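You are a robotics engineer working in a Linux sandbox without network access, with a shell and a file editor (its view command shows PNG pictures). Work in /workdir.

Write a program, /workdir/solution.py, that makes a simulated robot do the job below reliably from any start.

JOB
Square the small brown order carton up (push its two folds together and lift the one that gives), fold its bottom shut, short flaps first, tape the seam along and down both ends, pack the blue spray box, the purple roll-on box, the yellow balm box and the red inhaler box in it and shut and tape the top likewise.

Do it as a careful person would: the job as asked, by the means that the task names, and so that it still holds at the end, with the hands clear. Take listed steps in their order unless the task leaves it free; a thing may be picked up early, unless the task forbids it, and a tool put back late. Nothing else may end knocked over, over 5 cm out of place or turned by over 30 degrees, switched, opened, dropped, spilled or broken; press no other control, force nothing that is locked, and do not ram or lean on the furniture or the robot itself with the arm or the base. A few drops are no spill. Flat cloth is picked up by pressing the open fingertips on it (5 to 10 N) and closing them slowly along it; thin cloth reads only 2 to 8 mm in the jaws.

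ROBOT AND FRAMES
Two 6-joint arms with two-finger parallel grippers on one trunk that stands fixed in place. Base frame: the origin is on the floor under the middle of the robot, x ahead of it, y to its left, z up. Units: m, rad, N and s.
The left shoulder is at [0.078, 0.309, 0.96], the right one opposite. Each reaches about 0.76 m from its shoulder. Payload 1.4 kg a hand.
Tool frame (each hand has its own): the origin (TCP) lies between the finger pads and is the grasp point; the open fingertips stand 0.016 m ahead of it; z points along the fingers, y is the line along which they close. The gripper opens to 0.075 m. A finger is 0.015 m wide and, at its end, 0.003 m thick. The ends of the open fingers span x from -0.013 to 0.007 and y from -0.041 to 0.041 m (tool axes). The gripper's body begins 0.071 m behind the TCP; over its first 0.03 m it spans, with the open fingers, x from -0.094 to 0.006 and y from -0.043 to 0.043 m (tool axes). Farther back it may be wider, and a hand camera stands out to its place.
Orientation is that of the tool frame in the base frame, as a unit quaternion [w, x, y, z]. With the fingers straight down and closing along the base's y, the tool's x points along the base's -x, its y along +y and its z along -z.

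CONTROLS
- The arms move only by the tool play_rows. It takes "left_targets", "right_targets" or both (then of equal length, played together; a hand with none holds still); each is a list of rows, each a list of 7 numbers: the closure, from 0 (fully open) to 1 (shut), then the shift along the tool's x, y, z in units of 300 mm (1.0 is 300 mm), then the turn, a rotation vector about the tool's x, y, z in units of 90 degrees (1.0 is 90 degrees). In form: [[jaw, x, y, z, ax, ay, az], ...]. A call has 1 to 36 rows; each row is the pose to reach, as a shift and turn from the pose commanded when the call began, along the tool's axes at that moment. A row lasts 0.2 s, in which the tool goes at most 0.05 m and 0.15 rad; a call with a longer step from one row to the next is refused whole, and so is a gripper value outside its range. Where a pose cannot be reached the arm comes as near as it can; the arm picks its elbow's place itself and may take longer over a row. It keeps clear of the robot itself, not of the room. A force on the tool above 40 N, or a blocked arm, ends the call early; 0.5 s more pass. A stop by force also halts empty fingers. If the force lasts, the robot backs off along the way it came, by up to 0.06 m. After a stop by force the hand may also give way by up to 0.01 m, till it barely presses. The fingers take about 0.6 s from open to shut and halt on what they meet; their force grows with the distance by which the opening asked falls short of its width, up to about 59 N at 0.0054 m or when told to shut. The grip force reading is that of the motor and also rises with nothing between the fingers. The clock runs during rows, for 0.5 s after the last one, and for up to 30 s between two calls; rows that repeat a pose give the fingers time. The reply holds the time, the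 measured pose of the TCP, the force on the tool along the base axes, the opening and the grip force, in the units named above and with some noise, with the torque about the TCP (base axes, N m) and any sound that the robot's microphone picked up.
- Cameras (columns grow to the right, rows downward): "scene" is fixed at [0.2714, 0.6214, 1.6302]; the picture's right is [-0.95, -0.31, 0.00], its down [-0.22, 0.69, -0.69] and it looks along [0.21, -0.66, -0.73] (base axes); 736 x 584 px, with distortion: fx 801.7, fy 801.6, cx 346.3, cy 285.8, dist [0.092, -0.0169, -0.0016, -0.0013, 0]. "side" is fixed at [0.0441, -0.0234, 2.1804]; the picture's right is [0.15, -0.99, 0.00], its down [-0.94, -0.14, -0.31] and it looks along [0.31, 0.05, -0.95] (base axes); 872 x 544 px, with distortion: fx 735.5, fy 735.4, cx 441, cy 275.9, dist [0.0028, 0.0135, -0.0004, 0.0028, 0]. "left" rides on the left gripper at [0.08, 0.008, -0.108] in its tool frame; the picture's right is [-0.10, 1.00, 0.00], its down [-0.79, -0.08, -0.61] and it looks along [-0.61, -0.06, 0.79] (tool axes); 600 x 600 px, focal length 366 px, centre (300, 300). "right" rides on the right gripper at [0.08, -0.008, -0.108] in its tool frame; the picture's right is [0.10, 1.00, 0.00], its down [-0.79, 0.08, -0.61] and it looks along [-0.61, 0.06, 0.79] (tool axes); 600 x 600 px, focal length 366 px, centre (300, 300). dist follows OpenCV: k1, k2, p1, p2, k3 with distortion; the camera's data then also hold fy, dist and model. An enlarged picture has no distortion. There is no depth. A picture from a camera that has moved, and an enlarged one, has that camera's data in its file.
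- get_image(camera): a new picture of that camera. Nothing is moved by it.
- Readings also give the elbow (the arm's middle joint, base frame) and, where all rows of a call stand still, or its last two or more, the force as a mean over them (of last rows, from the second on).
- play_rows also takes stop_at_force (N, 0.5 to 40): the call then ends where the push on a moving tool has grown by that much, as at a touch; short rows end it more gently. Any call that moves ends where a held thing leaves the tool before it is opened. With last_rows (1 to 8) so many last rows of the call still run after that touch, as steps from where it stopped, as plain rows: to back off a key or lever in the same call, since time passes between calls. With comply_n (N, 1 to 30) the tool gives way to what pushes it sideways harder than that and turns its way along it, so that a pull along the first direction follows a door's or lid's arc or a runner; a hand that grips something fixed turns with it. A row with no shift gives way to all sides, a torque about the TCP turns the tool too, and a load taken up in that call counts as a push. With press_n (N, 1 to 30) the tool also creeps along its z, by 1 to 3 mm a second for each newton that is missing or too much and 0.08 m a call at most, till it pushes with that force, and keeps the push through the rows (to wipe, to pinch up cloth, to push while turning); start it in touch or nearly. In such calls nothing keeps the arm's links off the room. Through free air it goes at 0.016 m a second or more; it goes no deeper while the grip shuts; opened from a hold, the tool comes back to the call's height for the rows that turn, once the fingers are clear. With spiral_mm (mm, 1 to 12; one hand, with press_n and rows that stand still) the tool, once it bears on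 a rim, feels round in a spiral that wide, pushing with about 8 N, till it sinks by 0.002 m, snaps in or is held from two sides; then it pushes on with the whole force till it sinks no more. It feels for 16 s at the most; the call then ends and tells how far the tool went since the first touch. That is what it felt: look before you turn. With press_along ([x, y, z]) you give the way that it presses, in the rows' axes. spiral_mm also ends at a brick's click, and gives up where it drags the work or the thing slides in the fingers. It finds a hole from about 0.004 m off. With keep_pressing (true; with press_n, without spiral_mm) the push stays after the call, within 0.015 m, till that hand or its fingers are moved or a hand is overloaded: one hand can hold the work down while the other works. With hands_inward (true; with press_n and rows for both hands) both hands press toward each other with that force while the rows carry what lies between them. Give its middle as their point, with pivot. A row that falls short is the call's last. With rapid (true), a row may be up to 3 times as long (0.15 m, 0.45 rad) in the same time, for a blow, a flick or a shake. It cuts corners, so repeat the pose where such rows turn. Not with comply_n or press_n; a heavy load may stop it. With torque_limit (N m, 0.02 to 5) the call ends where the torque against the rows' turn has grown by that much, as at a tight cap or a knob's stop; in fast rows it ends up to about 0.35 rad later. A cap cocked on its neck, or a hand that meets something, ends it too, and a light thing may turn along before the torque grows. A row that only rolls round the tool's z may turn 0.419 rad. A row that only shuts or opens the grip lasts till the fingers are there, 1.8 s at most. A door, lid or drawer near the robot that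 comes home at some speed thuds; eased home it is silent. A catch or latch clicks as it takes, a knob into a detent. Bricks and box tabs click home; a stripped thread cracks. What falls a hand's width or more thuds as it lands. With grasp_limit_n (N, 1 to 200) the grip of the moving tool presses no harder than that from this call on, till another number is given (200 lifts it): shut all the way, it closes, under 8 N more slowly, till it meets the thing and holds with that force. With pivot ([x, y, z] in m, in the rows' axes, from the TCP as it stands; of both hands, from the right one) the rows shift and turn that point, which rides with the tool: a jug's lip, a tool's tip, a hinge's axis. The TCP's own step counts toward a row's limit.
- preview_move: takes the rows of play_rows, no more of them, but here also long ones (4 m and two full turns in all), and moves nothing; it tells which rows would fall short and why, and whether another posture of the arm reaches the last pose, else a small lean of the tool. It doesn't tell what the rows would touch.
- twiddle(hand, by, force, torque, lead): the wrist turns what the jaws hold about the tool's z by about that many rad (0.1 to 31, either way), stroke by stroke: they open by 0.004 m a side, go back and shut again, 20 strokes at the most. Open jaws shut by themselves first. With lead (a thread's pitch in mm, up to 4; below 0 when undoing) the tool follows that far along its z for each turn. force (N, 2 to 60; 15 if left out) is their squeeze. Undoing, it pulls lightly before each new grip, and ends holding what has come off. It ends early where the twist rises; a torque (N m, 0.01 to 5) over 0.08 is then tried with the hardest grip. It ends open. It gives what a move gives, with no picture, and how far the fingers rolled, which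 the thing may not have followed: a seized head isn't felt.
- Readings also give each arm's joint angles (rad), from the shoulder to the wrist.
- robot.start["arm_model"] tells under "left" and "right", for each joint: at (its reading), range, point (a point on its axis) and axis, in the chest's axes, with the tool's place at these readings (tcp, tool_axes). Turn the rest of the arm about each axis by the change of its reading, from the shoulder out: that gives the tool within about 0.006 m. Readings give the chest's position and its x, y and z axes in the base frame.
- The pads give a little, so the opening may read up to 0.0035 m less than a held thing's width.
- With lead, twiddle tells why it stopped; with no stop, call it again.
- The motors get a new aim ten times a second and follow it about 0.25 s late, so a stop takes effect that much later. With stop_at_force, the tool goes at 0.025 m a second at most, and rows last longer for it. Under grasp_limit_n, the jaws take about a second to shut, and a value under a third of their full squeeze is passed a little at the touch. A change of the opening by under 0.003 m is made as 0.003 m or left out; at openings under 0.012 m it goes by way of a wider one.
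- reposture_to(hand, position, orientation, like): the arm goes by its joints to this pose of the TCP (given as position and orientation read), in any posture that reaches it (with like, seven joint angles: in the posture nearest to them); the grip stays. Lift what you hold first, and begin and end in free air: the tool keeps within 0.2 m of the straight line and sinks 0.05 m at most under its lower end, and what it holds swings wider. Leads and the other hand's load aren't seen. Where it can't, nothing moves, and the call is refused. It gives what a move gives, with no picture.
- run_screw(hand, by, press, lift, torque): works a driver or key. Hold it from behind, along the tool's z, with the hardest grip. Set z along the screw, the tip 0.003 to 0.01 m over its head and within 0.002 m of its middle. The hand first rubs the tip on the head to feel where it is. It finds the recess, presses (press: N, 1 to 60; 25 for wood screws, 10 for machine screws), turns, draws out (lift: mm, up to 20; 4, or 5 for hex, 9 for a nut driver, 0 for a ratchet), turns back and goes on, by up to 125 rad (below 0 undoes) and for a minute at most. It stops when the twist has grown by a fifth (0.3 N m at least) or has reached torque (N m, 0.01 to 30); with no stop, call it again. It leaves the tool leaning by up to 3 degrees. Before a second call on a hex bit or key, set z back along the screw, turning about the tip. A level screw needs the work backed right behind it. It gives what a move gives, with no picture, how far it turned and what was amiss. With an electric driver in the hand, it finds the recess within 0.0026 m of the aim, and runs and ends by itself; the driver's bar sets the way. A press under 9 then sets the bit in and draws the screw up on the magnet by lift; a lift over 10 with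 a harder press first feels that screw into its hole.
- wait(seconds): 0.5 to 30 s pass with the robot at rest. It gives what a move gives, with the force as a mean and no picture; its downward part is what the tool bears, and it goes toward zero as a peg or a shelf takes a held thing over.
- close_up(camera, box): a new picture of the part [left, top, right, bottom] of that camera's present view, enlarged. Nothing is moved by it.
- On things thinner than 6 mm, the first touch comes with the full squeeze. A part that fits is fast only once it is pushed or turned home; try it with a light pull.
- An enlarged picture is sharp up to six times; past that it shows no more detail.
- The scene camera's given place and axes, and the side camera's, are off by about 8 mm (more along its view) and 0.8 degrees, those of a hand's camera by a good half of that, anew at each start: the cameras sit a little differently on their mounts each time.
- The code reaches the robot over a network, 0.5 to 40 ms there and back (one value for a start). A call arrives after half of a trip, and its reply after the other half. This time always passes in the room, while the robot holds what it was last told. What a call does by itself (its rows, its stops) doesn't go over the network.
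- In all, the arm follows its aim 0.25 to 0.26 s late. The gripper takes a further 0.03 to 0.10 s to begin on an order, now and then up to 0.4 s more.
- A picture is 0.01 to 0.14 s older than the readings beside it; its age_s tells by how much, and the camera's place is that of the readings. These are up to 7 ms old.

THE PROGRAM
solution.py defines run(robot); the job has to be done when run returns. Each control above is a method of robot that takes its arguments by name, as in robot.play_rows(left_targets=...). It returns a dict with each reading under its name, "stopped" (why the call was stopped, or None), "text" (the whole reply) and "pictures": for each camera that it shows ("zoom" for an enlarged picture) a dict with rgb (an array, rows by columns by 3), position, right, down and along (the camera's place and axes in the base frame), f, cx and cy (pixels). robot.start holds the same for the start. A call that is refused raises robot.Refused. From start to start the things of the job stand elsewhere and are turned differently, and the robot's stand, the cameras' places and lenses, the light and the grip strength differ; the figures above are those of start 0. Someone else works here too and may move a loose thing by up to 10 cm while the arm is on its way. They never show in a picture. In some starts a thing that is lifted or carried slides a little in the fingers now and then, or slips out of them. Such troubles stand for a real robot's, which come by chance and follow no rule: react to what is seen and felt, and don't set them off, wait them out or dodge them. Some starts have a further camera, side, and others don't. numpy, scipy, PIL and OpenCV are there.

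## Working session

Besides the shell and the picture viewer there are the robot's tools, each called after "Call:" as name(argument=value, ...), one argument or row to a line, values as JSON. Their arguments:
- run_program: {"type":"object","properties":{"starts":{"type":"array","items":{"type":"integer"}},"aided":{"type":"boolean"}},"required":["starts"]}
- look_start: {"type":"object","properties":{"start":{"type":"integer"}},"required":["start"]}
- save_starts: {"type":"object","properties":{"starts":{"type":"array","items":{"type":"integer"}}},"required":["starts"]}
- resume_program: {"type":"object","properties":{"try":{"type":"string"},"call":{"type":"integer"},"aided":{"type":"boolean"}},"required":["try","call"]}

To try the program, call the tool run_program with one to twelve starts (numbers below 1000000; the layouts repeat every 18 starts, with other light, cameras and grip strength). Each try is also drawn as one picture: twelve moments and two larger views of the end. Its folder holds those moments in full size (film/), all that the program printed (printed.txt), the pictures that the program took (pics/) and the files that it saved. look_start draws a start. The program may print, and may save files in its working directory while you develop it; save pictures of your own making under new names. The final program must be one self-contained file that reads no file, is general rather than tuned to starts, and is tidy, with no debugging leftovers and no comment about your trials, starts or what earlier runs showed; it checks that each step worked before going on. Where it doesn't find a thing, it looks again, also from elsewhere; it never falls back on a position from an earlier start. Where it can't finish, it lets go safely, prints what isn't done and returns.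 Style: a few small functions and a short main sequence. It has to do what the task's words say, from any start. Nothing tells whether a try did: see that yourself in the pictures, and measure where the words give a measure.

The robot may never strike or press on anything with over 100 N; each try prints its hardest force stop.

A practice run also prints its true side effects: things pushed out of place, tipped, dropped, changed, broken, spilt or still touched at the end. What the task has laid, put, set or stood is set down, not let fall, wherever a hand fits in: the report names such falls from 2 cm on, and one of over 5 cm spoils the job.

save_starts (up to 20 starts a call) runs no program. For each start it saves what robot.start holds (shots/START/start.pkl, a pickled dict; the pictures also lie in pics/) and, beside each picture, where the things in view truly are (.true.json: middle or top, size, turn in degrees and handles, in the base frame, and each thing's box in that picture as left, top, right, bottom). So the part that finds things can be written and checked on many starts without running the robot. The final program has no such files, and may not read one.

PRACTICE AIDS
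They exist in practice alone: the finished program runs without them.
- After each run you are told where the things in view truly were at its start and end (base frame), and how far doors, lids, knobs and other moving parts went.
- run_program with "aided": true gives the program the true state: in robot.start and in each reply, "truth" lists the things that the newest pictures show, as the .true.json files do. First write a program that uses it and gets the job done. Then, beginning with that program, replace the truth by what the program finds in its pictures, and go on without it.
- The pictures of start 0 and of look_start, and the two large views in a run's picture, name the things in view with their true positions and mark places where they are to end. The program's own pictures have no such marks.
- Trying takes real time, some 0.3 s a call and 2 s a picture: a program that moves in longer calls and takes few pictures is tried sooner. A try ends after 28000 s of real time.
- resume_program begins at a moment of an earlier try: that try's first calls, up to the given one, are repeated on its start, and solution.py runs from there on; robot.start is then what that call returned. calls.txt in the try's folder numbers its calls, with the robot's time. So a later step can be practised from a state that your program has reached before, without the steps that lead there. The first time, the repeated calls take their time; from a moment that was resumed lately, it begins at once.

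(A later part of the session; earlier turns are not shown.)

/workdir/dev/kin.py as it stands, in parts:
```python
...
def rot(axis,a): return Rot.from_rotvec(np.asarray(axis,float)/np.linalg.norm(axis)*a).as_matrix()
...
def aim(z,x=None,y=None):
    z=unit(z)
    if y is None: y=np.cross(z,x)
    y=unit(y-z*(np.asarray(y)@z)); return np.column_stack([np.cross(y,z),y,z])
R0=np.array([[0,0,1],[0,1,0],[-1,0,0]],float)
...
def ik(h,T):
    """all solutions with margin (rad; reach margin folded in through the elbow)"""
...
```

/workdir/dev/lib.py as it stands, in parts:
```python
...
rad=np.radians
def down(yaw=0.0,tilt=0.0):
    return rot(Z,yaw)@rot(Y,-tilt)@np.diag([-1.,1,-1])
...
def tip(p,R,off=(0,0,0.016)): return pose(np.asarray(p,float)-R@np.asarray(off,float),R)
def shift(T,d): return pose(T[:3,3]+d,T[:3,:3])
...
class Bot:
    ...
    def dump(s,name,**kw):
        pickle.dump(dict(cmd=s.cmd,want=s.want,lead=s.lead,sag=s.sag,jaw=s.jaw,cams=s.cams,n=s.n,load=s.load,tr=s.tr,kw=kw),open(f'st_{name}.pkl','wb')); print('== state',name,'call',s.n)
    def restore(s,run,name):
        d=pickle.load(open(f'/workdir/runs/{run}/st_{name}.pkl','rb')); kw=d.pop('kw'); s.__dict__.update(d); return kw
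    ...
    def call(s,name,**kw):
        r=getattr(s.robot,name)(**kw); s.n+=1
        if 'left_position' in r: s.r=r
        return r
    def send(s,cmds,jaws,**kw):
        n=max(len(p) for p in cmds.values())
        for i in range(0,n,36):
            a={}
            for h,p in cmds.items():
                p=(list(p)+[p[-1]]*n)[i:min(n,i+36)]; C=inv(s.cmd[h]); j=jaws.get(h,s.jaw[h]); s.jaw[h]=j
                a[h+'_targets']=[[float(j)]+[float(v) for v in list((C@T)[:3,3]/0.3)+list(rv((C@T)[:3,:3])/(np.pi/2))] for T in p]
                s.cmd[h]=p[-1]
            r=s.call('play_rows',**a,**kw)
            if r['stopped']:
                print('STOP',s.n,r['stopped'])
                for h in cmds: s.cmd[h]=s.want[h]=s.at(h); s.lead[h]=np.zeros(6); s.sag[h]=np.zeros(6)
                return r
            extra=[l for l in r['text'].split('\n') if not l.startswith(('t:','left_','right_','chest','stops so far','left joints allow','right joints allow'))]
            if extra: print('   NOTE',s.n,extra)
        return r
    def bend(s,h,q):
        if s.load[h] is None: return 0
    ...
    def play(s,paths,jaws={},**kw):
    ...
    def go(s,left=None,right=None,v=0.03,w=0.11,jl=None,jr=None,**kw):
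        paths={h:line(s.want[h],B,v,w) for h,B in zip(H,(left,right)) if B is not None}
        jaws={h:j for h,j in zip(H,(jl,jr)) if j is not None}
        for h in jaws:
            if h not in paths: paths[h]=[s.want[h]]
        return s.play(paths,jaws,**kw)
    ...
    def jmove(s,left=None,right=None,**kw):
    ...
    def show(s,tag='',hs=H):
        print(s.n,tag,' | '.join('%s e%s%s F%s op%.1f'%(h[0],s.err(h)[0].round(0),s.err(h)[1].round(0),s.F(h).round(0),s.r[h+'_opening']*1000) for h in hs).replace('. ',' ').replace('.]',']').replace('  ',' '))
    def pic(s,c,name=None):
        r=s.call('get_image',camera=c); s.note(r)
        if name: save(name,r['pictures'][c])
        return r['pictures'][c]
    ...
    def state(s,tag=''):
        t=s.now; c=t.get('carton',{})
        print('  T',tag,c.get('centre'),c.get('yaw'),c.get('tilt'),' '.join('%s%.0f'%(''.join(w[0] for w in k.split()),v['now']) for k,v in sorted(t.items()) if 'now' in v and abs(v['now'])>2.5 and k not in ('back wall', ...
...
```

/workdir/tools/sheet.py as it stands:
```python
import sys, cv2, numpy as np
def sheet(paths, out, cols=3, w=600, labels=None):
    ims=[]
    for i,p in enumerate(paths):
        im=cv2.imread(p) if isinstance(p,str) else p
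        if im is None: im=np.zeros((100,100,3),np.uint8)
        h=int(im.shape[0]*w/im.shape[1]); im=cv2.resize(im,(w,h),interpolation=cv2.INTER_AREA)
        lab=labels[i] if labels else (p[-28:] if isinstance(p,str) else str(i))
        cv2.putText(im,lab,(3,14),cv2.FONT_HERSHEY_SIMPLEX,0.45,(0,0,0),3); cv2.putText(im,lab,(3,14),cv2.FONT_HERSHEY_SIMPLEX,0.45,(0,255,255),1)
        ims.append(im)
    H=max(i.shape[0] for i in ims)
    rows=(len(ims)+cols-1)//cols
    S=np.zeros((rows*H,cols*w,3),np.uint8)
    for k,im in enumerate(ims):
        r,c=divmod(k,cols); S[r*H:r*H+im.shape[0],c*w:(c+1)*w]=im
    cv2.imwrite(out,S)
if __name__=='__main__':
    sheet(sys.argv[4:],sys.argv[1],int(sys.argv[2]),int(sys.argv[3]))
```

Call:
resume_program(
  try="017_start3",
  call=82,
  aided=true,
)

```text
start 3: the program ran to its end; ended at 175 s after 18 calls; force stops 0; side effects: none; picture: runs/024_start3/film.png
truly, at the start (base frame, m): small brown order carton middle [0.395, -0.147, 0.742], turned -108.0 degrees; blue spray box middle [0.285, 0.301, 0.757], turned 43.0 degrees; small brown order carton inside top [0.35, -0.133, 0.818], turned -108.0 degrees; purple roll-on box middle [0.448, 0.285, 0.757], turned -118.0 degrees; yellow balm box middle [0.401, 0.141, 0.757], turned 2.0 degrees; red inhaler box middle [0.385, 0.06, 0.781], turned 4.0 degrees; small brown order carton left bottom flap middle [0.319, -0.097, 0.748], turned to 0.0 degrees (shut 90.0, open 0.0); small brown order carton front bottom flap middle [0.308, -0.12, 0.742], turned to 0.0 degrees (shut 90.0, open 0.0); small brown order carton left wall middle [0.403, -0.124, 0.748], turned to 2.0 degrees (shut 90.0, open 0.0); small brown order carton back bottom flap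 middle [0.262, -0.262, 0.751], turned to 0.0 degrees (shut 90.0, open 0.0); small brown order carton right bottom flap middle [0.258, -0.287, 0.744], turned to -0.0 degrees (shut 90.0, open 0.0); small brown order carton back wall middle [0.349, -0.29, 0.751], turned to 178.0 degrees (shut 90.0, open 0.0); small brown order carton left top flap middle [0.486, -0.15, 0.748], turned to 0.0 degrees (shut 90.0, open 0.0); small brown order carton front top flap middle [0.482, -0.175, 0.742], turned to 0.0 degrees (shut 90.0, open 0.0); small brown order carton right wall middle [0.342, -0.314, 0.744], turned to 2.0 degrees (shut 90.0, open 0.0); carton leaflet middle [0.638, 0.12, 0.873], turned -90.0 degrees
truly, at the end (base frame, m): small brown order carton middle [0.397, -0.029, 0.742], turned -104.0 degrees; blue spray box middle [0.285, 0.301, 0.757], turned 43.0 degrees; purple roll-on box middle [0.448, 0.285, 0.757], turned -118.0 degrees; yellow balm box middle [0.401, 0.141, 0.757], turned 2.0 degrees; red inhaler box middle [0.442, 0.303, 0.816], turned 50.0 degrees; small brown order carton left top flap middle [0.5, 0.023, 0.815], turned to 1.3 degrees (shut 90.0, open 0.0); small brown order carton left wall middle [0.415, 0.045, 0.815], turned to 70.3 degrees (shut 90.0, open 0.0); small brown order carton right wall middle [0.366, -0.152, 0.814], turned to 70.3 degrees (shut 90.0, open 0.0); small brown order carton right top flap middle [0.451, -0.172, 0.814], turned to 1.4 degrees (shut 90.0, open 0.0); small brown order carton left bottom flap middle [0.33, 0.067, 0.815], turned to 0.0 degrees (shut 90.0, open 0.0); small brown order carton back top flap middle [0.473, -0.1, 0.886], turned to 0.5 degrees (shut 90.0, open 0.0); small brown order carton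 back wall middle [0.384, -0.078, 0.887], turned to 109.7 degrees (shut 90.0, open 0.0); carton leaflet middle [0.644, 0.132, 0.873], turned -89.0 degrees; small brown order carton right bottom flap middle [0.281, -0.131, 0.814], turned to -0.0 degrees (shut 90.0, open 0.0); small brown order carton front top flap middle [0.485, -0.051, 0.742], turned to 0.5 degrees (shut 90.0, open 0.0); small brown order carton back bottom flap middle [0.296, -0.056, 0.887], turned to 0.0 degrees (shut 90.0, open 0.0)
truly, parts that move: small brown order carton left bottom flap turns from 90 (shut) to 0 (open) degrees: 0 at the start, 0 to 0 on the way, 0 at the end; small brown order carton front bottom flap turns from 90 (shut) to 0 (open) degrees: 0 at the start, 0 to 0.1 on the way, 0.1 at the end; small brown order carton left wall turns from 90 (shut) to 0 (open) degrees: 2 at the start, 2 to 123.3 on the way, 70.3 at the end; small brown order carton back bottom flap turns from 90 (shut) to 0 (open) degrees: 0 at the start, 0 to 0 on the way, 0 at the end; small brown order carton right bottom flap turns from 90 (shut) to 0 (open) degrees: -0 at the start, -0 to -0 on the way, -0 at the end; small brown order carton back wall turns from 90 (shut) to 0 (open) degrees: 178 at the start, 56.7 to 178 on the way, 109.7 at the end; small brown order carton left top flap turns from 90 (shut) to 0 (open) degrees: 0 at the start, 0 to 4.5 on the way, 1.3 at the end; small brown order carton front top flap turns from 90 (shut) to 0 (open) degrees: 0 at the start, 0 to 0.5 on the way, 0.5 at the end
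  T  [0.406, -0.137, 0.742] -109.0 0 ltf4 lw116 rw116
85 120 r e[-7 -8 -0][-2 2 -1] F[6 1 0] op0.0
  T  [0.402, -0.136, 0.742] -110.0 0 lw114 rw114
87 130 r e[-8 -5 -1][-2 2 -0] F[ 6 2 -0] op0.0
  T  [0.398, -0.125, 0.742] -114.0 0 lw123 rw123
89 140 r e[-6 -3 0][-1 1 0] F[-0 -0 3] op0.0
  T  [0.392, -0.077, 0.742] -122.0 0 ltf4 lw119 rw119
91 150 r e[-0 -1 5][0 0 0] F[-7 -3 2] op0.0
  T  [0.395, -0.03, 0.742] -105.0 0 lw92 rw92
== state x call 92
  T  [0.396, -0.029, 0.742] -104.0 0 lw93 rw93
  T  [0.397, -0.029, 0.742] -104.0 0 lw70 rw70
  T  [0.397, -0.029, 0.742] -104.0 0 lw70 rw70
== state y call 100
```

```bash
cd /workdir; cat > solution.py <<'E'
import sys; sys.path.insert(0,'/workdir/dev')
from lib import *
def run(robot):
    b=Bot(robot); k=b.restore('010_start3','touched'); L0,R0,A,u,w=[k[n] for n in 'L0 R0 A u w'.split()]
    b.restore('017_start3','x')
    A=np.array([0.438,-0.043,0.7435]); a=rad(-108)
    RL=down(rad(-40),rad(20))
    def V(th,out=0.0): return tip(A+0.06*u-0.01*w+0.15*(np.cos(rad(th))*u+np.sin(rad(th))*Z)+(0.0035+out)*Z,RL)
    b.go(left=[shift(b.want['left'],0.02*Z-0.03*u),shift(b.want['left'],0.19*Z-0.09*u),V(116,0.04)]); b.go(left=V(116,-0.004),v=0.005); b.show(); b.pic('side'); b.state()
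    b.go(right=shift(b.want['right'],0.1*u+0.03*Z)); b.pic('side'); b.state()
    for th in (125,135,145,152):
        b.go(left=V(th,-0.003),v=0.004); b.show(th,['left']); b.pic('side'); b.state()
    b.dump('x')
    for i in range(2): b.call('wait',seconds=30)
    b.pic('side'); b.state()
    b.go(left=[V(th,-0.003) for th in (140,130,120,110,100)],v=0.005); b.pic('side'); b.state(); b.go(left=V(100,0.03),v=0.005); b.pic('side'); b.state()
    b.call('wait',seconds=10); b.pic('side'); b.state()
    b.dump('y')
E
```

```text
(no output)
```

Call:
resume_program(
  try="017_start3",
  call=82,
  aided=true,
)

```text
start 3: the program ran to its end; ended at 183 s after 22 calls; force stops 0; side effects: order carton right is still touched; picture: runs/025_start3/film.png
truly, at the start (base frame, m): small brown order carton middle [0.395, -0.147, 0.742], turned -108.0 degrees; blue spray box middle [0.285, 0.301, 0.757], turned 43.0 degrees; small brown order carton inside top [0.35, -0.133, 0.818], turned -108.0 degrees; purple roll-on box middle [0.448, 0.285, 0.757], turned -118.0 degrees; yellow balm box middle [0.401, 0.141, 0.757], turned 2.0 degrees; red inhaler box middle [0.385, 0.06, 0.781], turned 4.0 degrees; small brown order carton left bottom flap middle [0.319, -0.097, 0.748], turned to 0.0 degrees (shut 90.0, open 0.0); small brown order carton front bottom flap middle [0.308, -0.12, 0.742], turned to 0.0 degrees (shut 90.0, open 0.0); small brown order carton left wall middle [0.403, -0.124, 0.748], turned to 2.0 degrees (shut 90.0, open 0.0); small brown order carton back bottom flap middle [0.262, -0.262, 0.751], turned to 0.0 degrees (shut 90.0, open 0.0); small brown order carton right bottom flap middle [0.258, -0.287, 0.744],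 turned to -0.0 degrees (shut 90.0, open 0.0); small brown order carton back wall middle [0.349, -0.29, 0.751], turned to 178.0 degrees (shut 90.0, open 0.0); small brown order carton left top flap middle [0.486, -0.15, 0.748], turned to 0.0 degrees (shut 90.0, open 0.0); small brown order carton front top flap middle [0.482, -0.175, 0.742], turned to 0.0 degrees (shut 90.0, open 0.0); small brown order carton right wall middle [0.342, -0.314, 0.744], turned to 2.0 degrees (shut 90.0, open 0.0); carton leaflet middle [0.638, 0.12, 0.873], turned -90.0 degrees
truly, at the end (base frame, m): small brown order carton middle [0.406, -0.136, 0.742], turned -109.0 degrees; blue spray box middle [0.285, 0.301, 0.757], turned 43.0 degrees; purple roll-on box middle [0.448, 0.285, 0.757], turned -118.0 degrees; yellow balm box middle [0.401, 0.141, 0.757], turned 2.0 degrees; red inhaler box middle [0.442, 0.303, 0.816], turned 50.0 degrees; small brown order carton right wall middle [0.365, -0.251, 0.816], turned to 74.5 degrees (shut 90.0, open 0.0); small brown order carton back wall middle [0.393, -0.173, 0.89], turned to 105.5 degrees (shut 90.0, open 0.0); small brown order carton right top flap middle [0.448, -0.28, 0.815], turned to -0.0 degrees (shut 90.0, open 0.0); small brown order carton right bottom flap middle [0.283, -0.221, 0.815], turned to -0.0 degrees (shut 90.0, open 0.0); small brown order carton back top flap middle [0.479, -0.204, 0.89], turned to 0.0 degrees (shut 90.0, open 0.0); small brown order carton back bottom flap middle [0.306, -0.143, 0.89], turned to 0.0 degrees (shut 90.0, open 0.0); small brown order carton left wall middle [0.433, -0.059, 0.816], turned to 74.5 degrees (shut 90.0, open 0.0); small brown order carton left bottom flap middle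 [0.351, -0.03, 0.817], turned to 0.0 degrees (shut 90.0, open 0.0); small brown order carton left top flap middle [0.515, -0.089, 0.816], turned to 1.3 degrees (shut 90.0, open 0.0); small brown order carton front top flap middle [0.492, -0.166, 0.742], turned to 0.3 degrees (shut 90.0, open 0.0); small brown order carton front bottom flap middle [0.32, -0.105, 0.742], turned to 0.1 degrees (shut 90.0, open 0.0)
truly, parts that move: small brown order carton left bottom flap turns from 90 (shut) to 0 (open) degrees: 0 at the start, 0 to 0 on the way, 0 at the end; small brown order carton front bottom flap turns from 90 (shut) to 0 (open) degrees: 0 at the start, 0 to 0.1 on the way, 0.1 at the end; small brown order carton left wall turns from 90 (shut) to 0 (open) degrees: 2 at the start, 2 to 116.6 on the way, 74.5 at the end; small brown order carton back bottom flap turns from 90 (shut) to 0 (open) degrees: 0 at the start, 0 to 0 on the way, 0 at the end; small brown order carton right bottom flap turns from 90 (shut) to 0 (open) degrees: -0 at the start, -0 to -0 on the way, -0 at the end; small brown order carton back wall turns from 90 (shut) to 0 (open) degrees: 178 at the start, 63.4 to 178 on the way, 105.5 at the end; small brown order carton left top flap turns from 90 (shut) to 0 (open) degrees: 0 at the start, 0 to 4.4 on the way, 1.3 at the end; small brown order carton front top flap turns from 90 (shut) to 0 (open) degrees: 0 at the start, 0 to 0.4 on the way, 0.3 at the end
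   NOTE 83 ['left hand out of reach, approached as far as the arm can: row 19 (row 19: the arm would meet the other arm; short by 0.009 m and 0.105 rad)']
   NOTE 84 ['left hand out of reach, approached as far as the arm can: row 1 (row 1: the arm would meet the other arm; short by 0.008 m and 0.0 rad)']
84  l e[ 3 6 48][-5 3 1] F[-8 7 -3] op0.0 | r e[-1 -2 8][-0 0 -0] F[-7 -4 2] op0.0
  T  [0.406, -0.137, 0.742] -109.0 0 ltf4 lw117 rw117
  T  [0.405, -0.136, 0.742] -110.0 0 lw77 rw77
88 125 l e[ 3 7 37][-3 4 2] F[10 -8 3] op0.0
  T  [0.405, -0.136, 0.742] -110.0 0 lw76 rw76
90 135 l e[ 2 7 35][-3 4 2] F[ 9 -7 0] op0.0
  T  [0.405, -0.136, 0.742] -110.0 0 lw76 rw76
92 145 l e[-1 4 34][-3 4 2] F[ 8 -6 -0] op0.0
  T  [0.405, -0.136, 0.742] -110.0 0 lw76 rw76
94 152 l e[-5 5 30][-3 5 1] F[ 4 -4 2] op0.0
  T  [0.405, -0.136, 0.742] -110.0 0 lw76 rw76
== state x call 95
  T  [0.406, -0.136, 0.742] -109.0 0 lw75 rw75
  T  [0.406, -0.136, 0.742] -109.0 0 lw75 rw75
   NOTE 101 ["left hand out of reach, approached as far as the arm can: row 5 (row 5: the arm can't take that pose from this posture; short by 0.004 m and 0.0 rad)"]
  T  [0.406, -0.136, 0.742] -109.0 0 lw75 rw75
  T  [0.406, -0.136, 0.742] -109.0 0 lw75 rw75
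== state y call 104
```

```bash
cd /workdir; sed -n '76,94p' runs/017_start3/calls.txt | tr '\n' ';'; echo; sed -n '78,92p' runs/025_start3/calls.txt | tr '\n' ';'; echo;  sed -n '80,100p' runs/024_start3/calls.txt | tr '\n' ';'
```

```text
76 84.9 s get_image;77 86.0 s play_rows;78 86.1 s get_image;79 87.2 s play_rows;80 87.3 s get_image;81 88.5 s play_rows;82 88.5 s get_image;83 90.1 s play_rows;84 90.1 s get_image;85 91.4 s play_rows;86 91.5 s get_image;87 92.8 s play_rows;88 92.9 s get_image;89 94.3 s play_rows;90 94.3 s get_image;91 96.5 s play_rows;92 96.5 s get_image;93 107.0 s wait;94 107.1 s get_image;
78 86.1 s get_image;79 87.2 s play_rows;80 87.3 s get_image;81 88.5 s play_rows;82 88.5 s get_image;83 92.9 s play_rows;84 93.6 s play_rows;85 93.7 s get_image;86 95.0 s play_rows;87 95.1 s get_image;88 96.8 s play_rows;89 96.9 s get_image;90 98.8 s play_rows;91 98.9 s get_image;92 100.8 s play_rows;
80 87.3 s get_image;81 88.5 s play_rows;82 88.5 s get_image;83 90.8 s play_rows;84 90.9 s get_image;85 92.2 s play_rows;86 92.3 s get_image;87 93.6 s play_rows;88 93.7 s get_image;89 95.2 s play_rows;90 95.3 s get_image;91 96.8 s play_rows;92 96.8 s get_image;93 127.4 s wait;94 157.9 s wait;95 158.0 s get_image;96 163.3 s play_rows;97 164.3 s play_rows;98 164.3 s get_image;99 174.9 s wait;100 174.9 s get_image;
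```

```bash
cd /workdir
python3 - <<'E'
s=open('/workdir/dev/lib.py').read()
s=s.replace("""            if extra: print('   NOTE',s.n,extra)
""","""            if extra: print('   NOTE',s.n,extra)
            if 'out of reach' in r['text'] and getattr(s,'strict',True): raise RuntimeError('fell short')
""")
open('/workdir/dev/lib.py','w').write(s)
E
cat > /tmp/t.py <<'E'
import sys; sys.path.insert(0,'/workdir/dev')
from lib import *
c=np.array([0.406,-0.142,0.7435]); u=rot(Z,rad(-109))@X; w=np.cross(Z,u)
for sx in (1,-1):
  for t in (30,40):
    print(sx,t,ik('left',tip(c-0.121*w-0.04*u,aim(w*np.sin(rad(t))-Z*np.cos(rad(t)),x=sx*u))))
for sx in (1,-1):
  for t in (35,50):
   for p in (c-0.115*w+0.1*u+0.06*Z, c-0.05*w+0.05*u+0.06*Z):
    print(sx,t,ik('right',tip(p,aim(w*np.sin(rad(t))-Z*np.cos(rad(t)),x=sx*u))))
E
python3 /tmp/t.py
```

```text
1 30 (array([ 1.0387,  0.6004,  2.1849, -0.0574,  1.9016,  2.2079]), np.float64(-0.14838741026098612))
1 40 (array([ 1.0913,  0.6246,  2.313 , -0.3426,  2.0294,  2.1999]), np.float64(-0.14037674984972082))
-1 30 (array([ 1.2053,  0.759 ,  1.8509,  0.1767,  1.9642, -0.7685]), np.float64(1.142458044757812))
-1 40 (array([ 1.2569,  0.7624,  1.9753, -0.0636,  2.11  , -0.7769]), np.float64(0.9966956735879253))
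1 35 (array([ 0.9729,  0.0875,  2.6221,  0.2498,  2.1572, -0.3215]), np.float64(0.4322473147602981))
1 35 (array([ 0.7971,  0.2893,  2.3705,  0.1908,  2.1158, -0.524 ]), np.float64(0.6838518087308509))
1 50 (array([ 1.137 ,  0.2296,  2.665 ,  0.126 ,  2.4373, -0.1583]), np.float64(0.3893756649754221))
1 50 (array([ 0.9147,  0.3663,  2.4774, -0.0653,  2.3834, -0.4822]), np.float64(0.5769103802389894))
-1 35 (array([ 0.7948, -0.3013,  2.9557,  0.1948,  2.1152,  2.6151]), np.float64(-0.5555677670519161))
-1 35 (array([0.6143, 0.0332, 2.71  , 0.0096, 2.0546, 2.4196]), np.float64(-0.3601496997368949))
-1 50 (array([ 1.062 , -0.0697,  3.0305, -0.0263,  2.425 ,  2.8699]), np.float64(-0.8104177194119724))
-1 50 (array([ 0.7655,  0.1586,  2.8509, -0.3659,  2.3209,  2.4684]), np.float64(-0.4089109779056588))
```

```bash
cd /workdir; cat > solution.py <<'E'
import sys; sys.path.insert(0,'/workdir/dev')
from lib import *
def run(robot):
    b=Bot(robot); b.restore('019_start3','y')
    c=np.array([0.406,-0.142,0.7435]); u=rot(Z,rad(-109))@X; w=np.cross(Z,u); a=rad(-109)
    R=aim(w*np.sin(rad(35))-Z*np.cos(rad(35)),x=-u); p=c-0.119*w-0.06*u
    b.go(left=shift(b.want['left'],0.1*Z-0.06*u)); b.jmove(left=tip(p-0.05*w+0.09*Z-0.03*u,R)); b.go(left=[tip(p-0.02*w+0.03*Z,R),tip(p+0.008*Z,R)],v=0.01); b.go(left=tip(p-0.016*Z,R),v=0.004); b.show('pin'); b.pic('side','a'); b.state()
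    def P(th,r=0.11): return c+0.1*u+r*(np.cos(rad(th))*u+np.sin(rad(th))*Z)
    def V(th,t,out=0.005):
        return tip(P(th,0.122)+0.02*w+out*(np.sin(rad(th))*u-np.cos(rad(th))*Z),rot(w,rad(t))@down(a+np.pi/2,rad(10)))
    b.go(right=V(75,30,0.04))
    for th,t in ((75,30),(100,30),(120,30),(130,30),(140,30)):
        b.go(right=V(th,t),v=0.005); b.show(th); b.pic('side'); b.state()
    b.dump('x')
    b.call('wait',seconds=20)
    b.pic('side','b'); b.state()
    b.go(right=[V(th,30) for th in (130,120,110,100,90,80,70)],v=0.01); b.go(right=V(70,30,0.05)); b.pic('side'); b.state()
    b.call('wait',seconds=10); b.pic('side'); b.state()
    b.dump('y')
E
```

```text
(no output)
```

Call:
resume_program(
  try="019_start3",
  call=107,
  aided=true,
)

```text
start 3: the program ran to its end; ended at 533 s after 23 calls; force stops 0; side effects: order carton front bottom is still touched; picture: runs/026_start3/film.png
truly, at the start (base frame, m): small brown order carton middle [0.395, -0.147, 0.742], turned -108.0 degrees; blue spray box middle [0.285, 0.301, 0.757], turned 43.0 degrees; small brown order carton inside top [0.35, -0.133, 0.818], turned -108.0 degrees; purple roll-on box middle [0.448, 0.285, 0.757], turned -118.0 degrees; yellow balm box middle [0.401, 0.141, 0.757], turned 2.0 degrees; red inhaler box middle [0.385, 0.06, 0.781], turned 4.0 degrees; small brown order carton left bottom flap middle [0.319, -0.097, 0.748], turned to 0.0 degrees (shut 90.0, open 0.0); small brown order carton front bottom flap middle [0.308, -0.12, 0.742], turned to 0.0 degrees (shut 90.0, open 0.0); small brown order carton left wall middle [0.403, -0.124, 0.748], turned to 2.0 degrees (shut 90.0, open 0.0); small brown order carton back bottom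 flap middle [0.262, -0.262, 0.751], turned to 0.0 degrees (shut 90.0, open 0.0); small brown order carton right bottom flap middle [0.258, -0.287, 0.744], turned to -0.0 degrees (shut 90.0, open 0.0); small brown order carton back wall middle [0.349, -0.29, 0.751], turned to 178.0 degrees (shut 90.0, open 0.0); small brown order carton left top flap middle [0.486, -0.15, 0.748], turned to 0.0 degrees (shut 90.0, open 0.0); small brown order carton front top flap middle [0.482, -0.175, 0.742], turned to 0.0 degrees (shut 90.0, open 0.0); small brown order carton right wall middle [0.342, -0.314, 0.744], turned to 2.0 degrees (shut 90.0, open 0.0); carton leaflet middle [0.638, 0.12, 0.873], turned -90.0 degrees
truly, at the end (base frame, m): small brown order carton middle [0.414, -0.142, 0.742], turned -104.0 degrees; blue spray box middle [0.285, 0.301, 0.757], turned 43.0 degrees; purple roll-on box middle [0.448, 0.285, 0.757], turned -118.0 degrees; yellow balm box middle [0.401, 0.141, 0.757], turned 2.0 degrees; red inhaler box middle [0.442, 0.303, 0.816], turned 50.0 degrees; small brown order carton front bottom flap middle [0.325, -0.121, 0.742], turned to 0.3 degrees (shut 90.0, open 0.0); small brown order carton left bottom flap middle [0.353, -0.02, 0.818], turned to 1.1 degrees (shut 90.0, open 0.0); small brown order carton right wall middle [0.39, -0.238, 0.819], turned to 92.3 degrees (shut 90.0, open 0.0); small brown order carton right bottom flap middle [0.305, -0.218, 0.818], turned to -0.0 degrees (shut 90.0, open 0.0); small brown order carton right top flap middle [0.475, -0.259, 0.819], turned to 0.0 degrees (shut 90.0, open 0.0); small brown order carton left wall middle [0.438, -0.04, 0.819], turned to 92.3 degrees (shut 90.0, open 0.0);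 small brown order carton back bottom flap middle [0.325, -0.115, 0.895], turned to 0.2 degrees (shut 90.0, open 0.0); small brown order carton back wall middle [0.414, -0.136, 0.896], turned to 87.7 degrees (shut 90.0, open 0.0); small brown order carton left top flap middle [0.522, -0.062, 0.82], turned to 2.5 degrees (shut 90.0, open 0.0); small brown order carton front top flap middle [0.503, -0.164, 0.743], turned to 0.2 degrees (shut 90.0, open 0.0); small brown order carton back top flap middle [0.503, -0.157, 0.897], turned to -1.3 degrees (shut 90.0, open 0.0)
truly, parts that move: small brown order carton left bottom flap turns from 90 (shut) to 0 (open) degrees: 0 at the start, 0 to 1.2 on the way, 1.1 at the end; small brown order carton front bottom flap turns from 90 (shut) to 0 (open) degrees: 0 at the start, 0 to 0.3 on the way, 0.3 at the end; small brown order carton left wall turns from 90 (shut) to 0 (open) degrees: 2 at the start, 2 to 135 on the way, 92.3 at the end; small brown order carton back bottom flap turns from 90 (shut) to 0 (open) degrees: 0 at the start, 0 to 0.2 on the way, 0.2 at the end; small brown order carton right bottom flap turns from 90 (shut) to 0 (open) degrees: -0 at the start, -0 to -0 on the way, -0 at the end; small brown order carton back wall turns from 90 (shut) to 0 (open) degrees: 178 at the start, 45 to 178 on the way, 87.7 at the end; small brown order carton left top flap turns from 90 (shut) to 0 (open) degrees: 0 at the start, 0 to 4.1 on the way, 2.5 at the end; small brown order carton front top flap turns from 90 (shut) to 0 (open) degrees: 0 at the start, 0 to 0.4 on the way, 0.2 at the end
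111 pin l e[ 5 -4 14][-0 -2 0] F[-4 6 9] op0.0 | r e[-0 0 -1][ 0 0 -0] F[5 1 0] op0.0
  T  [0.404, -0.146, 0.742] -107.0 0 lw60 rw60
114 75 l e[ 5 -5 14][-0 -2 0] F[-4 5 8] op0.0 | r e[-4 -2 -2][-0 0 -0] F[-1 -1 -5] op0.0
  T  [0.405, -0.146, 0.742] -107.0 0 lw76 rw76
116 100 l e[ 7 -6 14][-1 -2 0] F[-3 5 8] op0.0 | r e[ 0 -2 0][-1 -0 -0] F[-7 -2 0] op0.0
  T  [0.409, -0.144, 0.742] -105.0 0 lw99 rw99
118 120 l e[ 7 -6 14][-1 -2 0] F[-4 6 7] op0.0 | r e[-3 -5 -1][-1 0 -0] F[-6 -3 1] op0.0
  T  [0.409, -0.145, 0.742] -105.0 0 ltf4 lw118 rw118
120 130 l e[ 7 -6 14][-1 -2 0] F[-4 6 7] op0.0 | r e[-4 -4 0][-0 1 0] F[-7 -2 1] op0.0
  T  [0.409, -0.145, 0.742] -105.0 0 lw128 rw128
122 140 l e[ 8 -6 14][-1 -2 0] F[-3 5 7] op0.0 | r e[-4 -7 6][-0 1 -0] F[-8 -4 5] op0.0
  T  [0.411, -0.143, 0.742] -105.0 0 lw135 rw135
== state x call 123
  T  [0.413, -0.142, 0.742] -104.0 0 lw135 rw135
  T  [0.414, -0.142, 0.742] -104.0 0 ltf3 lw93 rw93
  T  [0.414, -0.142, 0.742] -104.0 0 lw92 rw92
== state y call 130
```

```bash
cd /workdir
cat > /tmp/t.py <<'E'
import sys; sys.path.insert(0,'/workdir/dev')
from lib import *
def palm(c,u,h,pitch,beta,half=0.1035):
    s=1 if h=='right' else -1; w=np.cross(Z,u); m=w*np.cos(pitch)-Z*np.sin(pitch)
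    return tip(c+s*half*u,aim(-s*u*np.sin(beta)+m*np.cos(beta),x=s*u*np.cos(beta)+m*np.sin(beta)))
for beta in (55,65):
 print('beta',beta)
 for x,y in ((0.36,-0.2),(0.42,-0.2),(0.48,-0.2),(0.36,-0.1),(0.42,-0.1),(0.48,-0.1),(0.36,0),(0.42,0),(0.48,0)):
  for yaw in (-90,-105):
    u=rot(Z,rad(yaw))@X; out=[]
    for z in (0.82,0.9):
      ok=[p for p in range(-30,200,5) if min(ik(h,palm(np.array([x,y,z]),u,h,rad(p),rad(beta)))[1] for h in H)>0.1]
      out.append((ok[0],ok[-1],len(ok)*5) if ok else None)
    print(x,y,yaw,out)
E
python3 /tmp/t.py
```

```text
beta 55
0.36 -0.2 -90 [None, None]
0.36 -0.2 -105 [(80, 120, 45), (80, 105, 30)]
0.42 -0.2 -90 [None, None]
0.42 -0.2 -105 [(25, 100, 80), (20, 95, 80)]
0.48 -0.2 -90 [(10, 10, 5), (5, 10, 10)]
0.48 -0.2 -105 [(25, 85, 65), (15, 80, 70)]
0.36 -0.1 -90 [(35, 125, 95), (30, 110, 85)]
0.36 -0.1 -105 [(65, 120, 60), (50, 115, 70)]
0.42 -0.1 -90 [(30, 115, 90), (15, 105, 95)]
0.42 -0.1 -105 [(40, 110, 75), (35, 100, 70)]
0.48 -0.1 -90 [(20, 105, 90), (10, 95, 90)]
0.48 -0.1 -105 [(35, 95, 65), (20, 90, 75)]
0.36 0 -90 [(40, 135, 100), (35, 130, 100)]
0.36 0 -105 [(60, 115, 60), (45, 105, 65)]
0.42 0 -90 [(30, 125, 100), (20, 120, 105)]
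0.42 0 -105 [(40, 105, 70), (25, 95, 75)]
0.48 0 -90 [(25, 115, 95), (15, 110, 100)]
0.48 0 -105 [(35, 95, 65), (20, 85, 70)]
beta 65
0.36 -0.2 -90 [None, None]
0.36 -0.2 -105 [(120, 120, 5), None]
0.42 -0.2 -90 [None, None]
0.42 -0.2 -105 [(100, 110, 15), (10, 100, 10)]
0.48 -0.2 -90 [None, None]
0.48 -0.2 -105 [(20, 90, 75), (10, 85, 80)]
0.36 -0.1 -90 [(90, 120, 35), (90, 105, 20)]
0.36 -0.1 -105 [(60, 125, 70), (50, 120, 75)]
0.42 -0.1 -90 [(35, 110, 60), (20, 100, 65)]
0.42 -0.1 -105 [(40, 115, 80), (30, 105, 80)]
0.48 -0.1 -90 [(25, 100, 80), (10, 95, 90)]
0.48 -0.1 -105 [(35, 95, 65), (20, 90, 75)]
0.36 0 -90 [(40, 140, 105), (30, 135, 110)]
0.36 0 -105 [(65, 115, 55), (55, 100, 50)]
0.42 0 -90 [(30, 130, 105), (20, 125, 110)]
0.42 0 -105 [(50, 100, 55), (30, 90, 65)]
0.48 0 -90 [(25, 120, 100), (10, 115, 110)]
0.48 0 -105 [(40, 90, 55), (20, 80, 65)]
```

```bash
cd /workdir; cat > /tmp/t.py <<'E'
import sys; sys.path.insert(0,'/workdir/dev')
from lib import *
def chuck(c,u,pitch,beta,half=0.1035):
    w=np.cross(Z,u); m=w*np.cos(pitch)-Z*np.sin(pitch)
    return tip(c-half*u,aim(u*np.sin(beta)+m*np.cos(beta),x=-u*np.cos(beta)+m*np.sin(beta)))
for x,y in ((0.36,-0.25),(0.40,-0.2),(0.46,-0.25),(0.36,-0.1),(0.42,-0.14),(0.46,-0.1)):
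  for yaw in (-75,-90,-105):
    u=rot(Z,rad(yaw))@X; 
    for z in (0.82,0.9):
      out=''
      for p in range(-60,300,15):
        m,be=max((ik('left',chuck(np.array([x,y,z]),u,rad(p),rad(be)))[1],be) for be in range(55,130,5))
        out+=(' %3d'%be if m>0.15 else '   .')
      print(x,y,yaw,z,out)
print(' '*20,''.join(' %3d'%p for p in range(-60,300,15)))
E
python3 /tmp/t.py
```

```text
0.36 -0.25 -75 0.82    .   .   .   .   .  55  55  55  55  55  55  55  65  65  65  65  55   .   .   .   .   .   .   .
0.36 -0.25 -75 0.9    .   .   .   .   .  55  55  55  55  55  55  55  70  70  70  65  60 125   .   .   .   .   .   .
0.36 -0.25 -90 0.82    .   .   .   .   .   .  55  55  55  55  55  55  55  80  80  80  75   .   .   .   .   .   .   .
0.36 -0.25 -90 0.9    .   .   . 100 115  55  55  55  55  55  55  55  55  80  80  80  80 125   .   .   .   .   .   .
0.36 -0.25 -105 0.82    .   .   .  95 100   .  55  55  55  55  55  60  65  90  90  90  95 105 125   .   .   .   .   .
0.36 -0.25 -105 0.9    .   .   .  90  95  55  55  60  55  55  55  65  70  90  95  95  95 125 125   .   .   .   .   .
0.4 -0.2 -75 0.82    .   .   .   .   .   .  55  55  55  55  55  55  70  70  70  70  60   .   .   .   .   .   .   .
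0.4 -0.2 -75 0.9    .   .   .   .   .  55  55  55  55  55  55  55  75  75  75  70  65 125   .   .   .   .   .   .
0.4 -0.2 -90 0.82    .   .   .   .   .   .  55  55  55  55  55  55  55  80  80  80  80   . 125   .   .   .   .   .
0.4 -0.2 -90 0.9    .   .   .   . 105  55  55  55  55  55  55  55  55  85  85  85  85 125 125   .   .   .   .   .
0.4 -0.2 -105 0.82    .   .   .   .   .   .  55  55  55  55  55  65  70  90  95  95 100 105 125 125 125   .   .   .
0.4 -0.2 -105 0.9    .   .   .  90  90  55  55  55  55  55  60  65  75  95  95 100 100 125 125 125 125   .   .   .
0.46 -0.25 -75 0.82    .   .   . 105 125  55  55  55  55  55  55  55  75  75  75  75  70 125   .   .   .   .   .   .
0.46 -0.25 -75 0.9    .   .   .  95 120  55  55  55  55  60  60  60  75  80  80  75  75 110   .   .   .   .   .   .
0.46 -0.25 -90 0.82    .   .   .  95 105  55  55  55  55  55  60  65  85  85  90  90  90 115 125   .   .   .   .   .
0.46 -0.25 -90 0.9    .   .   .  90 100  55  55  55  55  60  65  70  90  90  90  90  90 125 125   .   .   .   .   .
0.46 -0.25 -105 0.82    .   .   .  85  85  80  55  55  55  65  75  95  95 100 100 105 110 125 125 125   .   .   .   .
0.46 -0.25 -105 0.9    .   .   .  85  80  55  65  55  55  70  75  95  95 100 100 105 115 125 125 125   .   .   .   .
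0.36 -0.1 -75 0.82    .   .   .   .   .   .   .  55  55  55  55  55  55  70  70  70   .   .   .   .   .   .   .   .
0.36 -0.1 -75 0.9    .   .   .   .   .   .  55  55  55  55  55  55  55  75  75  75   .   .   .   .   .   .   .   .
0.36 -0.1 -90 0.82    .   .   .   .   .   .   .  55  55  55  55  55  55  55  60   .   .   .   .   .   .   .   .   .
0.36 -0.1 -90 0.9    .   .   .   .   .   .  55  55  55  55  55  55  55  55  85  85   .   . 125   .   .   .   .   .
0.36 -0.1 -105 0.82  120 110   .   .   .   .  55  60  55  55  55  55  65  75   .   .   . 105 115 115 115 115 120 120
0.36 -0.1 -105 0.9  115 105   .   .   .  80  65  60  55  55  55  60  70   .   .   . 100 110 115 115 115 115 120 120
0.42 -0.14 -75 0.82    .   .   .   .   .   .  55  55  55  55  55  55  55  75  75  70   .   .   .   .   .   .   .   .
0.42 -0.14 -75 0.9    .   .   .   .   .  55  55  55  55  55  55  55  55  80  75  75  70   .   .   .   .   .   .   .
0.42 -0.14 -90 0.82    .   .   .   .   .   .  55  55  55  55  55  55  55  60  85  85  85   . 125   .   .   .   .   .
0.42 -0.14 -90 0.9    .   .   .   .   .  55  55  55  55  55  55  55  55  60  90  90  90 100 125   .   .   .   .   .
0.42 -0.14 -105 0.82  115 105   .   .   .  80  55  55  55  55  55  65  75   .   .   . 100 110 120 120 125 125 125 125
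0.42 -0.14 -105 0.9  110   .   .   .  85  75  55  55  55  55  55  70   .   .   . 100 105 120 120 120 125 125 125 125
0.46 -0.1 -75 0.82    .   .   .   .   .   .  55  55  55  55  55  55  55  80  80  75  70   .   .   .   .   .   .   .
0.46 -0.1 -75 0.9    .   .   .   .   .  55  55  55  55  55  55  55  55  80  80  80  75   .   .   .   .   .   .   .
0.46 -0.1 -90 0.82    .   .   .   .   .   .  55  55  55  55  55  55  60  65  90  90  90  95 125 125   .   .   .   .
0.46 -0.1 -90 0.9    .   .   .   .   .  55  55  55  55  55  55  55  60  90  90  95  95 105 125 125   .   .   .   .
0.46 -0.1 -105 0.82    .   .   .   .   .  75  60  55  55  55  60   .   .   .   .   . 110 120 120 120 120 120 125 105
0.46 -0.1 -105 0.9    .   .   .   .  80  65  55  55  55  55  65   .   .   .   .   . 115 120 120 120 120 120 120 105
                      -60 -45 -30 -15   0  15  30  45  60  75  90 105 120 135 150 165 180 195 210 225 240 255 270 285
```

```bash
cd /workdir; cat > dev/ops.py <<'E'
from lib import *
def chuck(c,u,pitch,beta=rad(62),half=0.1035):
    w=np.cross(Z,u); m=w*np.cos(pitch)-Z*np.sin(pitch)
    return tip(c-half*u,aim(u*np.sin(beta)+m*np.cos(beta),x=-u*np.cos(beta)+m*np.sin(beta)))
def yawv(a): return np.array([np.cos(rad(a)),np.sin(rad(a)),0])
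E
cat > solution.py <<'E'
import sys; sys.path.insert(0,'/workdir/dev')
from ops import *
def run(robot):
    b=Bot(robot); b.restore('026_start3','y')
    c=np.array([0.414,-0.139,0.819]); u=yawv(-104); w=np.cross(Z,u)
    RR=rot(w,rad(45))@down(rad(-14),rad(15))
    L=lambda c,p,o: chuck(c,u,rad(p),half=0.1035+o); R=lambda c,o: tip(c+(0.1035+o)*u,RR)
    b.go(left=[shift(b.want['left'],0.03*Z),shift(b.want['left'],0.06*Z-0.06*w),shift(b.want['left'],0.08*Z-0.06*w-0.12*u)],v=0.015); b.pic('side'); b.state()
    b.go(left=L(c,45,0.04),right=R(c,0.04)); b.go(left=L(c,45,0.01),right=R(c,0.01),v=0.01); b.show('pre'); b.pic('side'); b.state()
    b.go(left=L(c,45,-0.015),right=R(c,-0.015),v=0.005); b.show('grip'); b.pic('side','a'); b.state()
    c1=c+0.085*Z-0.04*w+0.03*u
    b.go(left=L(c1,45,-0.015),right=R(c1,-0.015),v=0.008); b.show('up'); b.pic('side','b'); b.state()
    for p0,p1 in ((45,90),(90,135)):
        b.play({'left':[L(c1,p,-0.015) for p in np.linspace(p0,p1,16)]}); b.show('turn'); b.pic('side',f'c{p1}'); b.state()
    c2=c1.copy(); c2[2]=0.867
    b.go(left=L(c2,135,-0.015),right=R(c2,-0.015),v=0.005); b.show('down'); b.pic('side'); b.state()
    b.go(left=L(c2,135,0.04),right=R(c2,0.04),v=0.006); b.show('off'); b.pic('side','d'); b.state(); print(b.now)
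    b.dump('y')
E
```

```text
(no output)
```

Call:
resume_program(
  try="026_start3",
  call=130,
  aided=true,
)

```text
start 3: the program crashed; ended at 535 s after 1 calls; force stops 0; side effects: none; picture: runs/027_start3/film.png
truly, at the start (base frame, m): small brown order carton middle [0.395, -0.147, 0.742], turned -108.0 degrees; blue spray box middle [0.285, 0.301, 0.757], turned 43.0 degrees; small brown order carton inside top [0.35, -0.133, 0.818], turned -108.0 degrees; purple roll-on box middle [0.448, 0.285, 0.757], turned -118.0 degrees; yellow balm box middle [0.401, 0.141, 0.757], turned 2.0 degrees; red inhaler box middle [0.385, 0.06, 0.781], turned 4.0 degrees; small brown order carton left bottom flap middle [0.319, -0.097, 0.748], turned to 0.0 degrees (shut 90.0, open 0.0); small brown order carton front bottom flap middle [0.308, -0.12, 0.742], turned to 0.0 degrees (shut 90.0, open 0.0); small brown order carton left wall middle [0.403, -0.124, 0.748], turned to 2.0 degrees (shut 90.0, open 0.0); small brown order carton back bottom flap middle [0.262, -0.262, 0.751], turned to 0.0 degrees (shut 90.0, open 0.0); small brown order carton right bottom flap middle [0.258, -0.287, 0.744], turned to -0.0 degrees (shut 90.0, open 0.0); small brown order carton back wall middle [0.349, -0.29, 0.751], turned to 178.0 degrees (shut 90.0, open 0.0); small brown order carton left top flap middle [0.486, -0.15, 0.748], turned to 0.0 degrees (shut 90.0, open 0.0); small brown order carton front top flap middle [0.482, -0.175, 0.742], turned to 0.0 degrees (shut 90.0, open 0.0); small brown order carton right wall middle [0.342, -0.314, 0.744], turned to 2.0 degrees (shut 90.0, open 0.0); carton leaflet middle [0.638, 0.12, 0.873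], turned -90.0 degrees
truly, at the end (base frame, m): small brown order carton middle [0.413, -0.142, 0.742], turned -103.0 degrees; blue spray box middle [0.285, 0.301, 0.757], turned 43.0 degrees; purple roll-on box middle [0.448, 0.285, 0.757], turned -118.0 degrees; yellow balm box middle [0.401, 0.141, 0.757], turned 2.0 degrees; red inhaler box middle [0.442, 0.303, 0.816], turned 50.0 degrees; small brown order carton left bottom flap middle [0.352, -0.021, 0.819], turned to 1.1 degrees (shut 90.0, open 0.0); small brown order carton right wall middle [0.39, -0.238, 0.819], turned to 91.9 degrees (shut 90.0, open 0.0); small brown order carton front bottom flap middle [0.324, -0.121, 0.742], turned to 0.2 degrees (shut 90.0, open 0.0); small brown order carton right bottom flap middle [0.305, -0.218, 0.819], turned to -0.0 degrees (shut 90.0, open 0.0); small brown order carton right top flap middle [0.475, -0.259, 0.819], turned to 0.0 degrees (shut 90.0, open 0.0); small brown order carton back bottom flap middle [0.325, -0.116, 0.895], turned to 0.2 degrees (shut 90.0, open 0.0); small brown order carton left wall middle [0.437, -0.04, 0.819], turned to 91.9 degrees (shut 90.0, open 0.0); small brown order carton back wall middle [0.414, -0.137, 0.895], turned to 88.1 degrees (shut 90.0, open 0.0); small brown order carton back top flap middle [0.503, -0.158, 0.896], turned to -1.3 degrees (shut 90.0, open 0.0); red tape gun middle [0.449, -0.521, 0.769], turned 10.0 degrees; small brown order carton front top flap middle [0.502, -0.163, 0.742], turned to 0.2 degrees (shut 90.0, open 0.0)
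truly, parts that move: small brown order carton left bottom flap turns from 90 (shut) to 0 (open) degrees: 0 at the start, 0 to 1.2 on the way, 1.1 at the end; small brown order carton front bottom flap turns from 90 (shut) to 0 (open) degrees: 0 at the start, 0 to 0.3 on the way, 0.2 at the end; small brown order carton left wall turns from 90 (shut) to 0 (open) degrees: 2 at the start, 2 to 135 on the way, 91.9 at the end; small brown order carton back bottom flap turns from 90 (shut) to 0 (open) degrees: 0 at the start, 0 to 0.2 on the way, 0.2 at the end; small brown order carton right bottom flap turns from 90 (shut) to 0 (open) degrees: -0 at the start, -0 to -0 on the way, -0 at the end; small brown order carton back wall turns from 90 (shut) to 0 (open) degrees: 178 at the start, 45 to 178 on the way, 88.1 at the end; small brown order carton left top flap turns from 90 (shut) to 0 (open) degrees: 0 at the start, 0 to 4.3 on the way, 2.5 at the end; small brown order carton front top flap turns from 90 (shut) to 0 (open) degrees: 0 at the start, 0 to 0.2 on the way, 0.2 at the end
   NOTE 131 ["left hand out of reach, approached as far as the arm can: row 6 (row 6: the arm would meet the robot's body; short by 0.015 m and 0.0 rad)"]
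Traceback (most recent call last):
  File "solution.py", line 8, in run
    b.go(left=[shift(b.want['left'],0.03*Z),shift(b.want['left'],0.06*Z-0.06*w),shift(b.want['left'],0.08*Z-0.06*w-0.12*u)],v=0.015); b.pic('side'); b.state()
    ~~~~^^^^^^^^^^^^^^^^^^^^^^^^^^^^^^^^^^^^^^^^^^^^^^^^^^^^^^^^^^^^^^^^^^^^^^^^^^^^^^^^^^^^^^^^^^^^^^^^^^^^^^^^^^^^^^^^^^^^^^^^^^^^
  File "/workdir/dev/lib.py", line 77, in go
    return s.play(paths,jaws,**kw)
           ~~~~~~^^^^^^^^^^^^^^^^^
  File "/workdir/dev/lib.py", line 71, in play
    return s.send(cmds,jaws,**kw)
           ~~~~~~^^^^^^^^^^^^^^^^
  File "/workdir/dev/lib.py", line 52, in send
    if 'out of reach' in r['text'] and getattr(s,'strict',True): raise RuntimeError('fell short')
                                                                 ^^^^^^^^^^^^^^^^^^^^^^^^^^^^^^^^
RuntimeError: fell short
```

```bash
cd /workdir; python3 tools/sheet.py v/a.png 3 620 runs/027_start3/my_[a-e]*.png
```

```text
[ WARN:0@0.013] global loadsave.cpp:275 findDecoder imread_('runs/027_start3/my_[a-e]*.png'): can't open/read file: check file path/integrity
```

View /workdir/v/a.png

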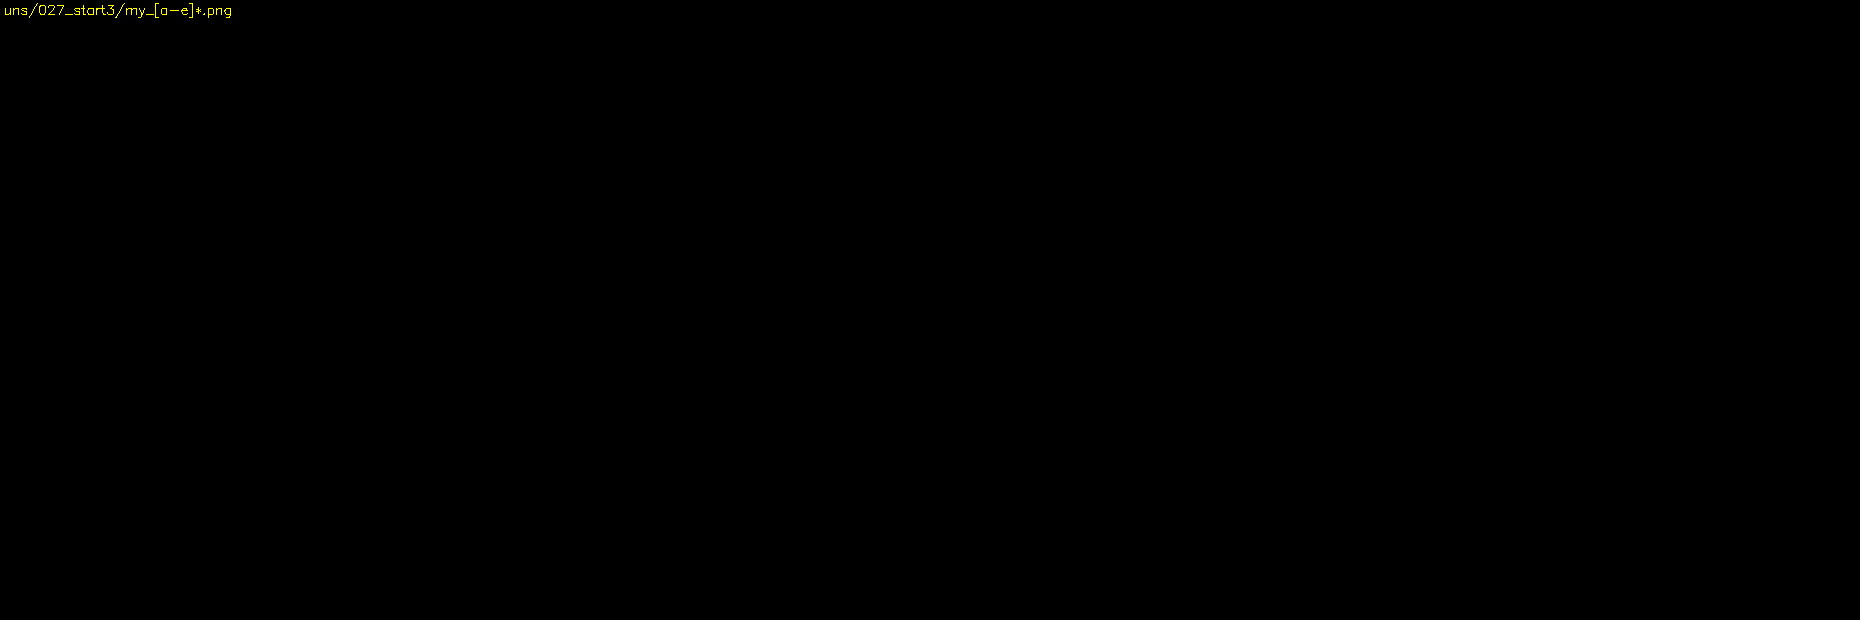

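```bash
cd /workdir; python3 - <<'E'
s=open('solution.py').read()
s=s.replace("shift(b.want['left'],0.06*Z-0.06*w),shift(b.want['left'],0.08*Z-0.06*w-0.12*u)]","shift(b.want['left'],0.05*Z-0.025*w),shift(b.want['left'],0.10*Z-0.025*w),shift(b.want['left'],0.10*Z-0.03*w-0.17*u)]").replace("right=R(c,0.04)); b.go(left=L(c,45,0.01)","right=R(c,0.04),jl=0); b.go(left=L(c,45,0.01)")
open('solution.py','w').write(s)
E
```

```text
(no output)
```

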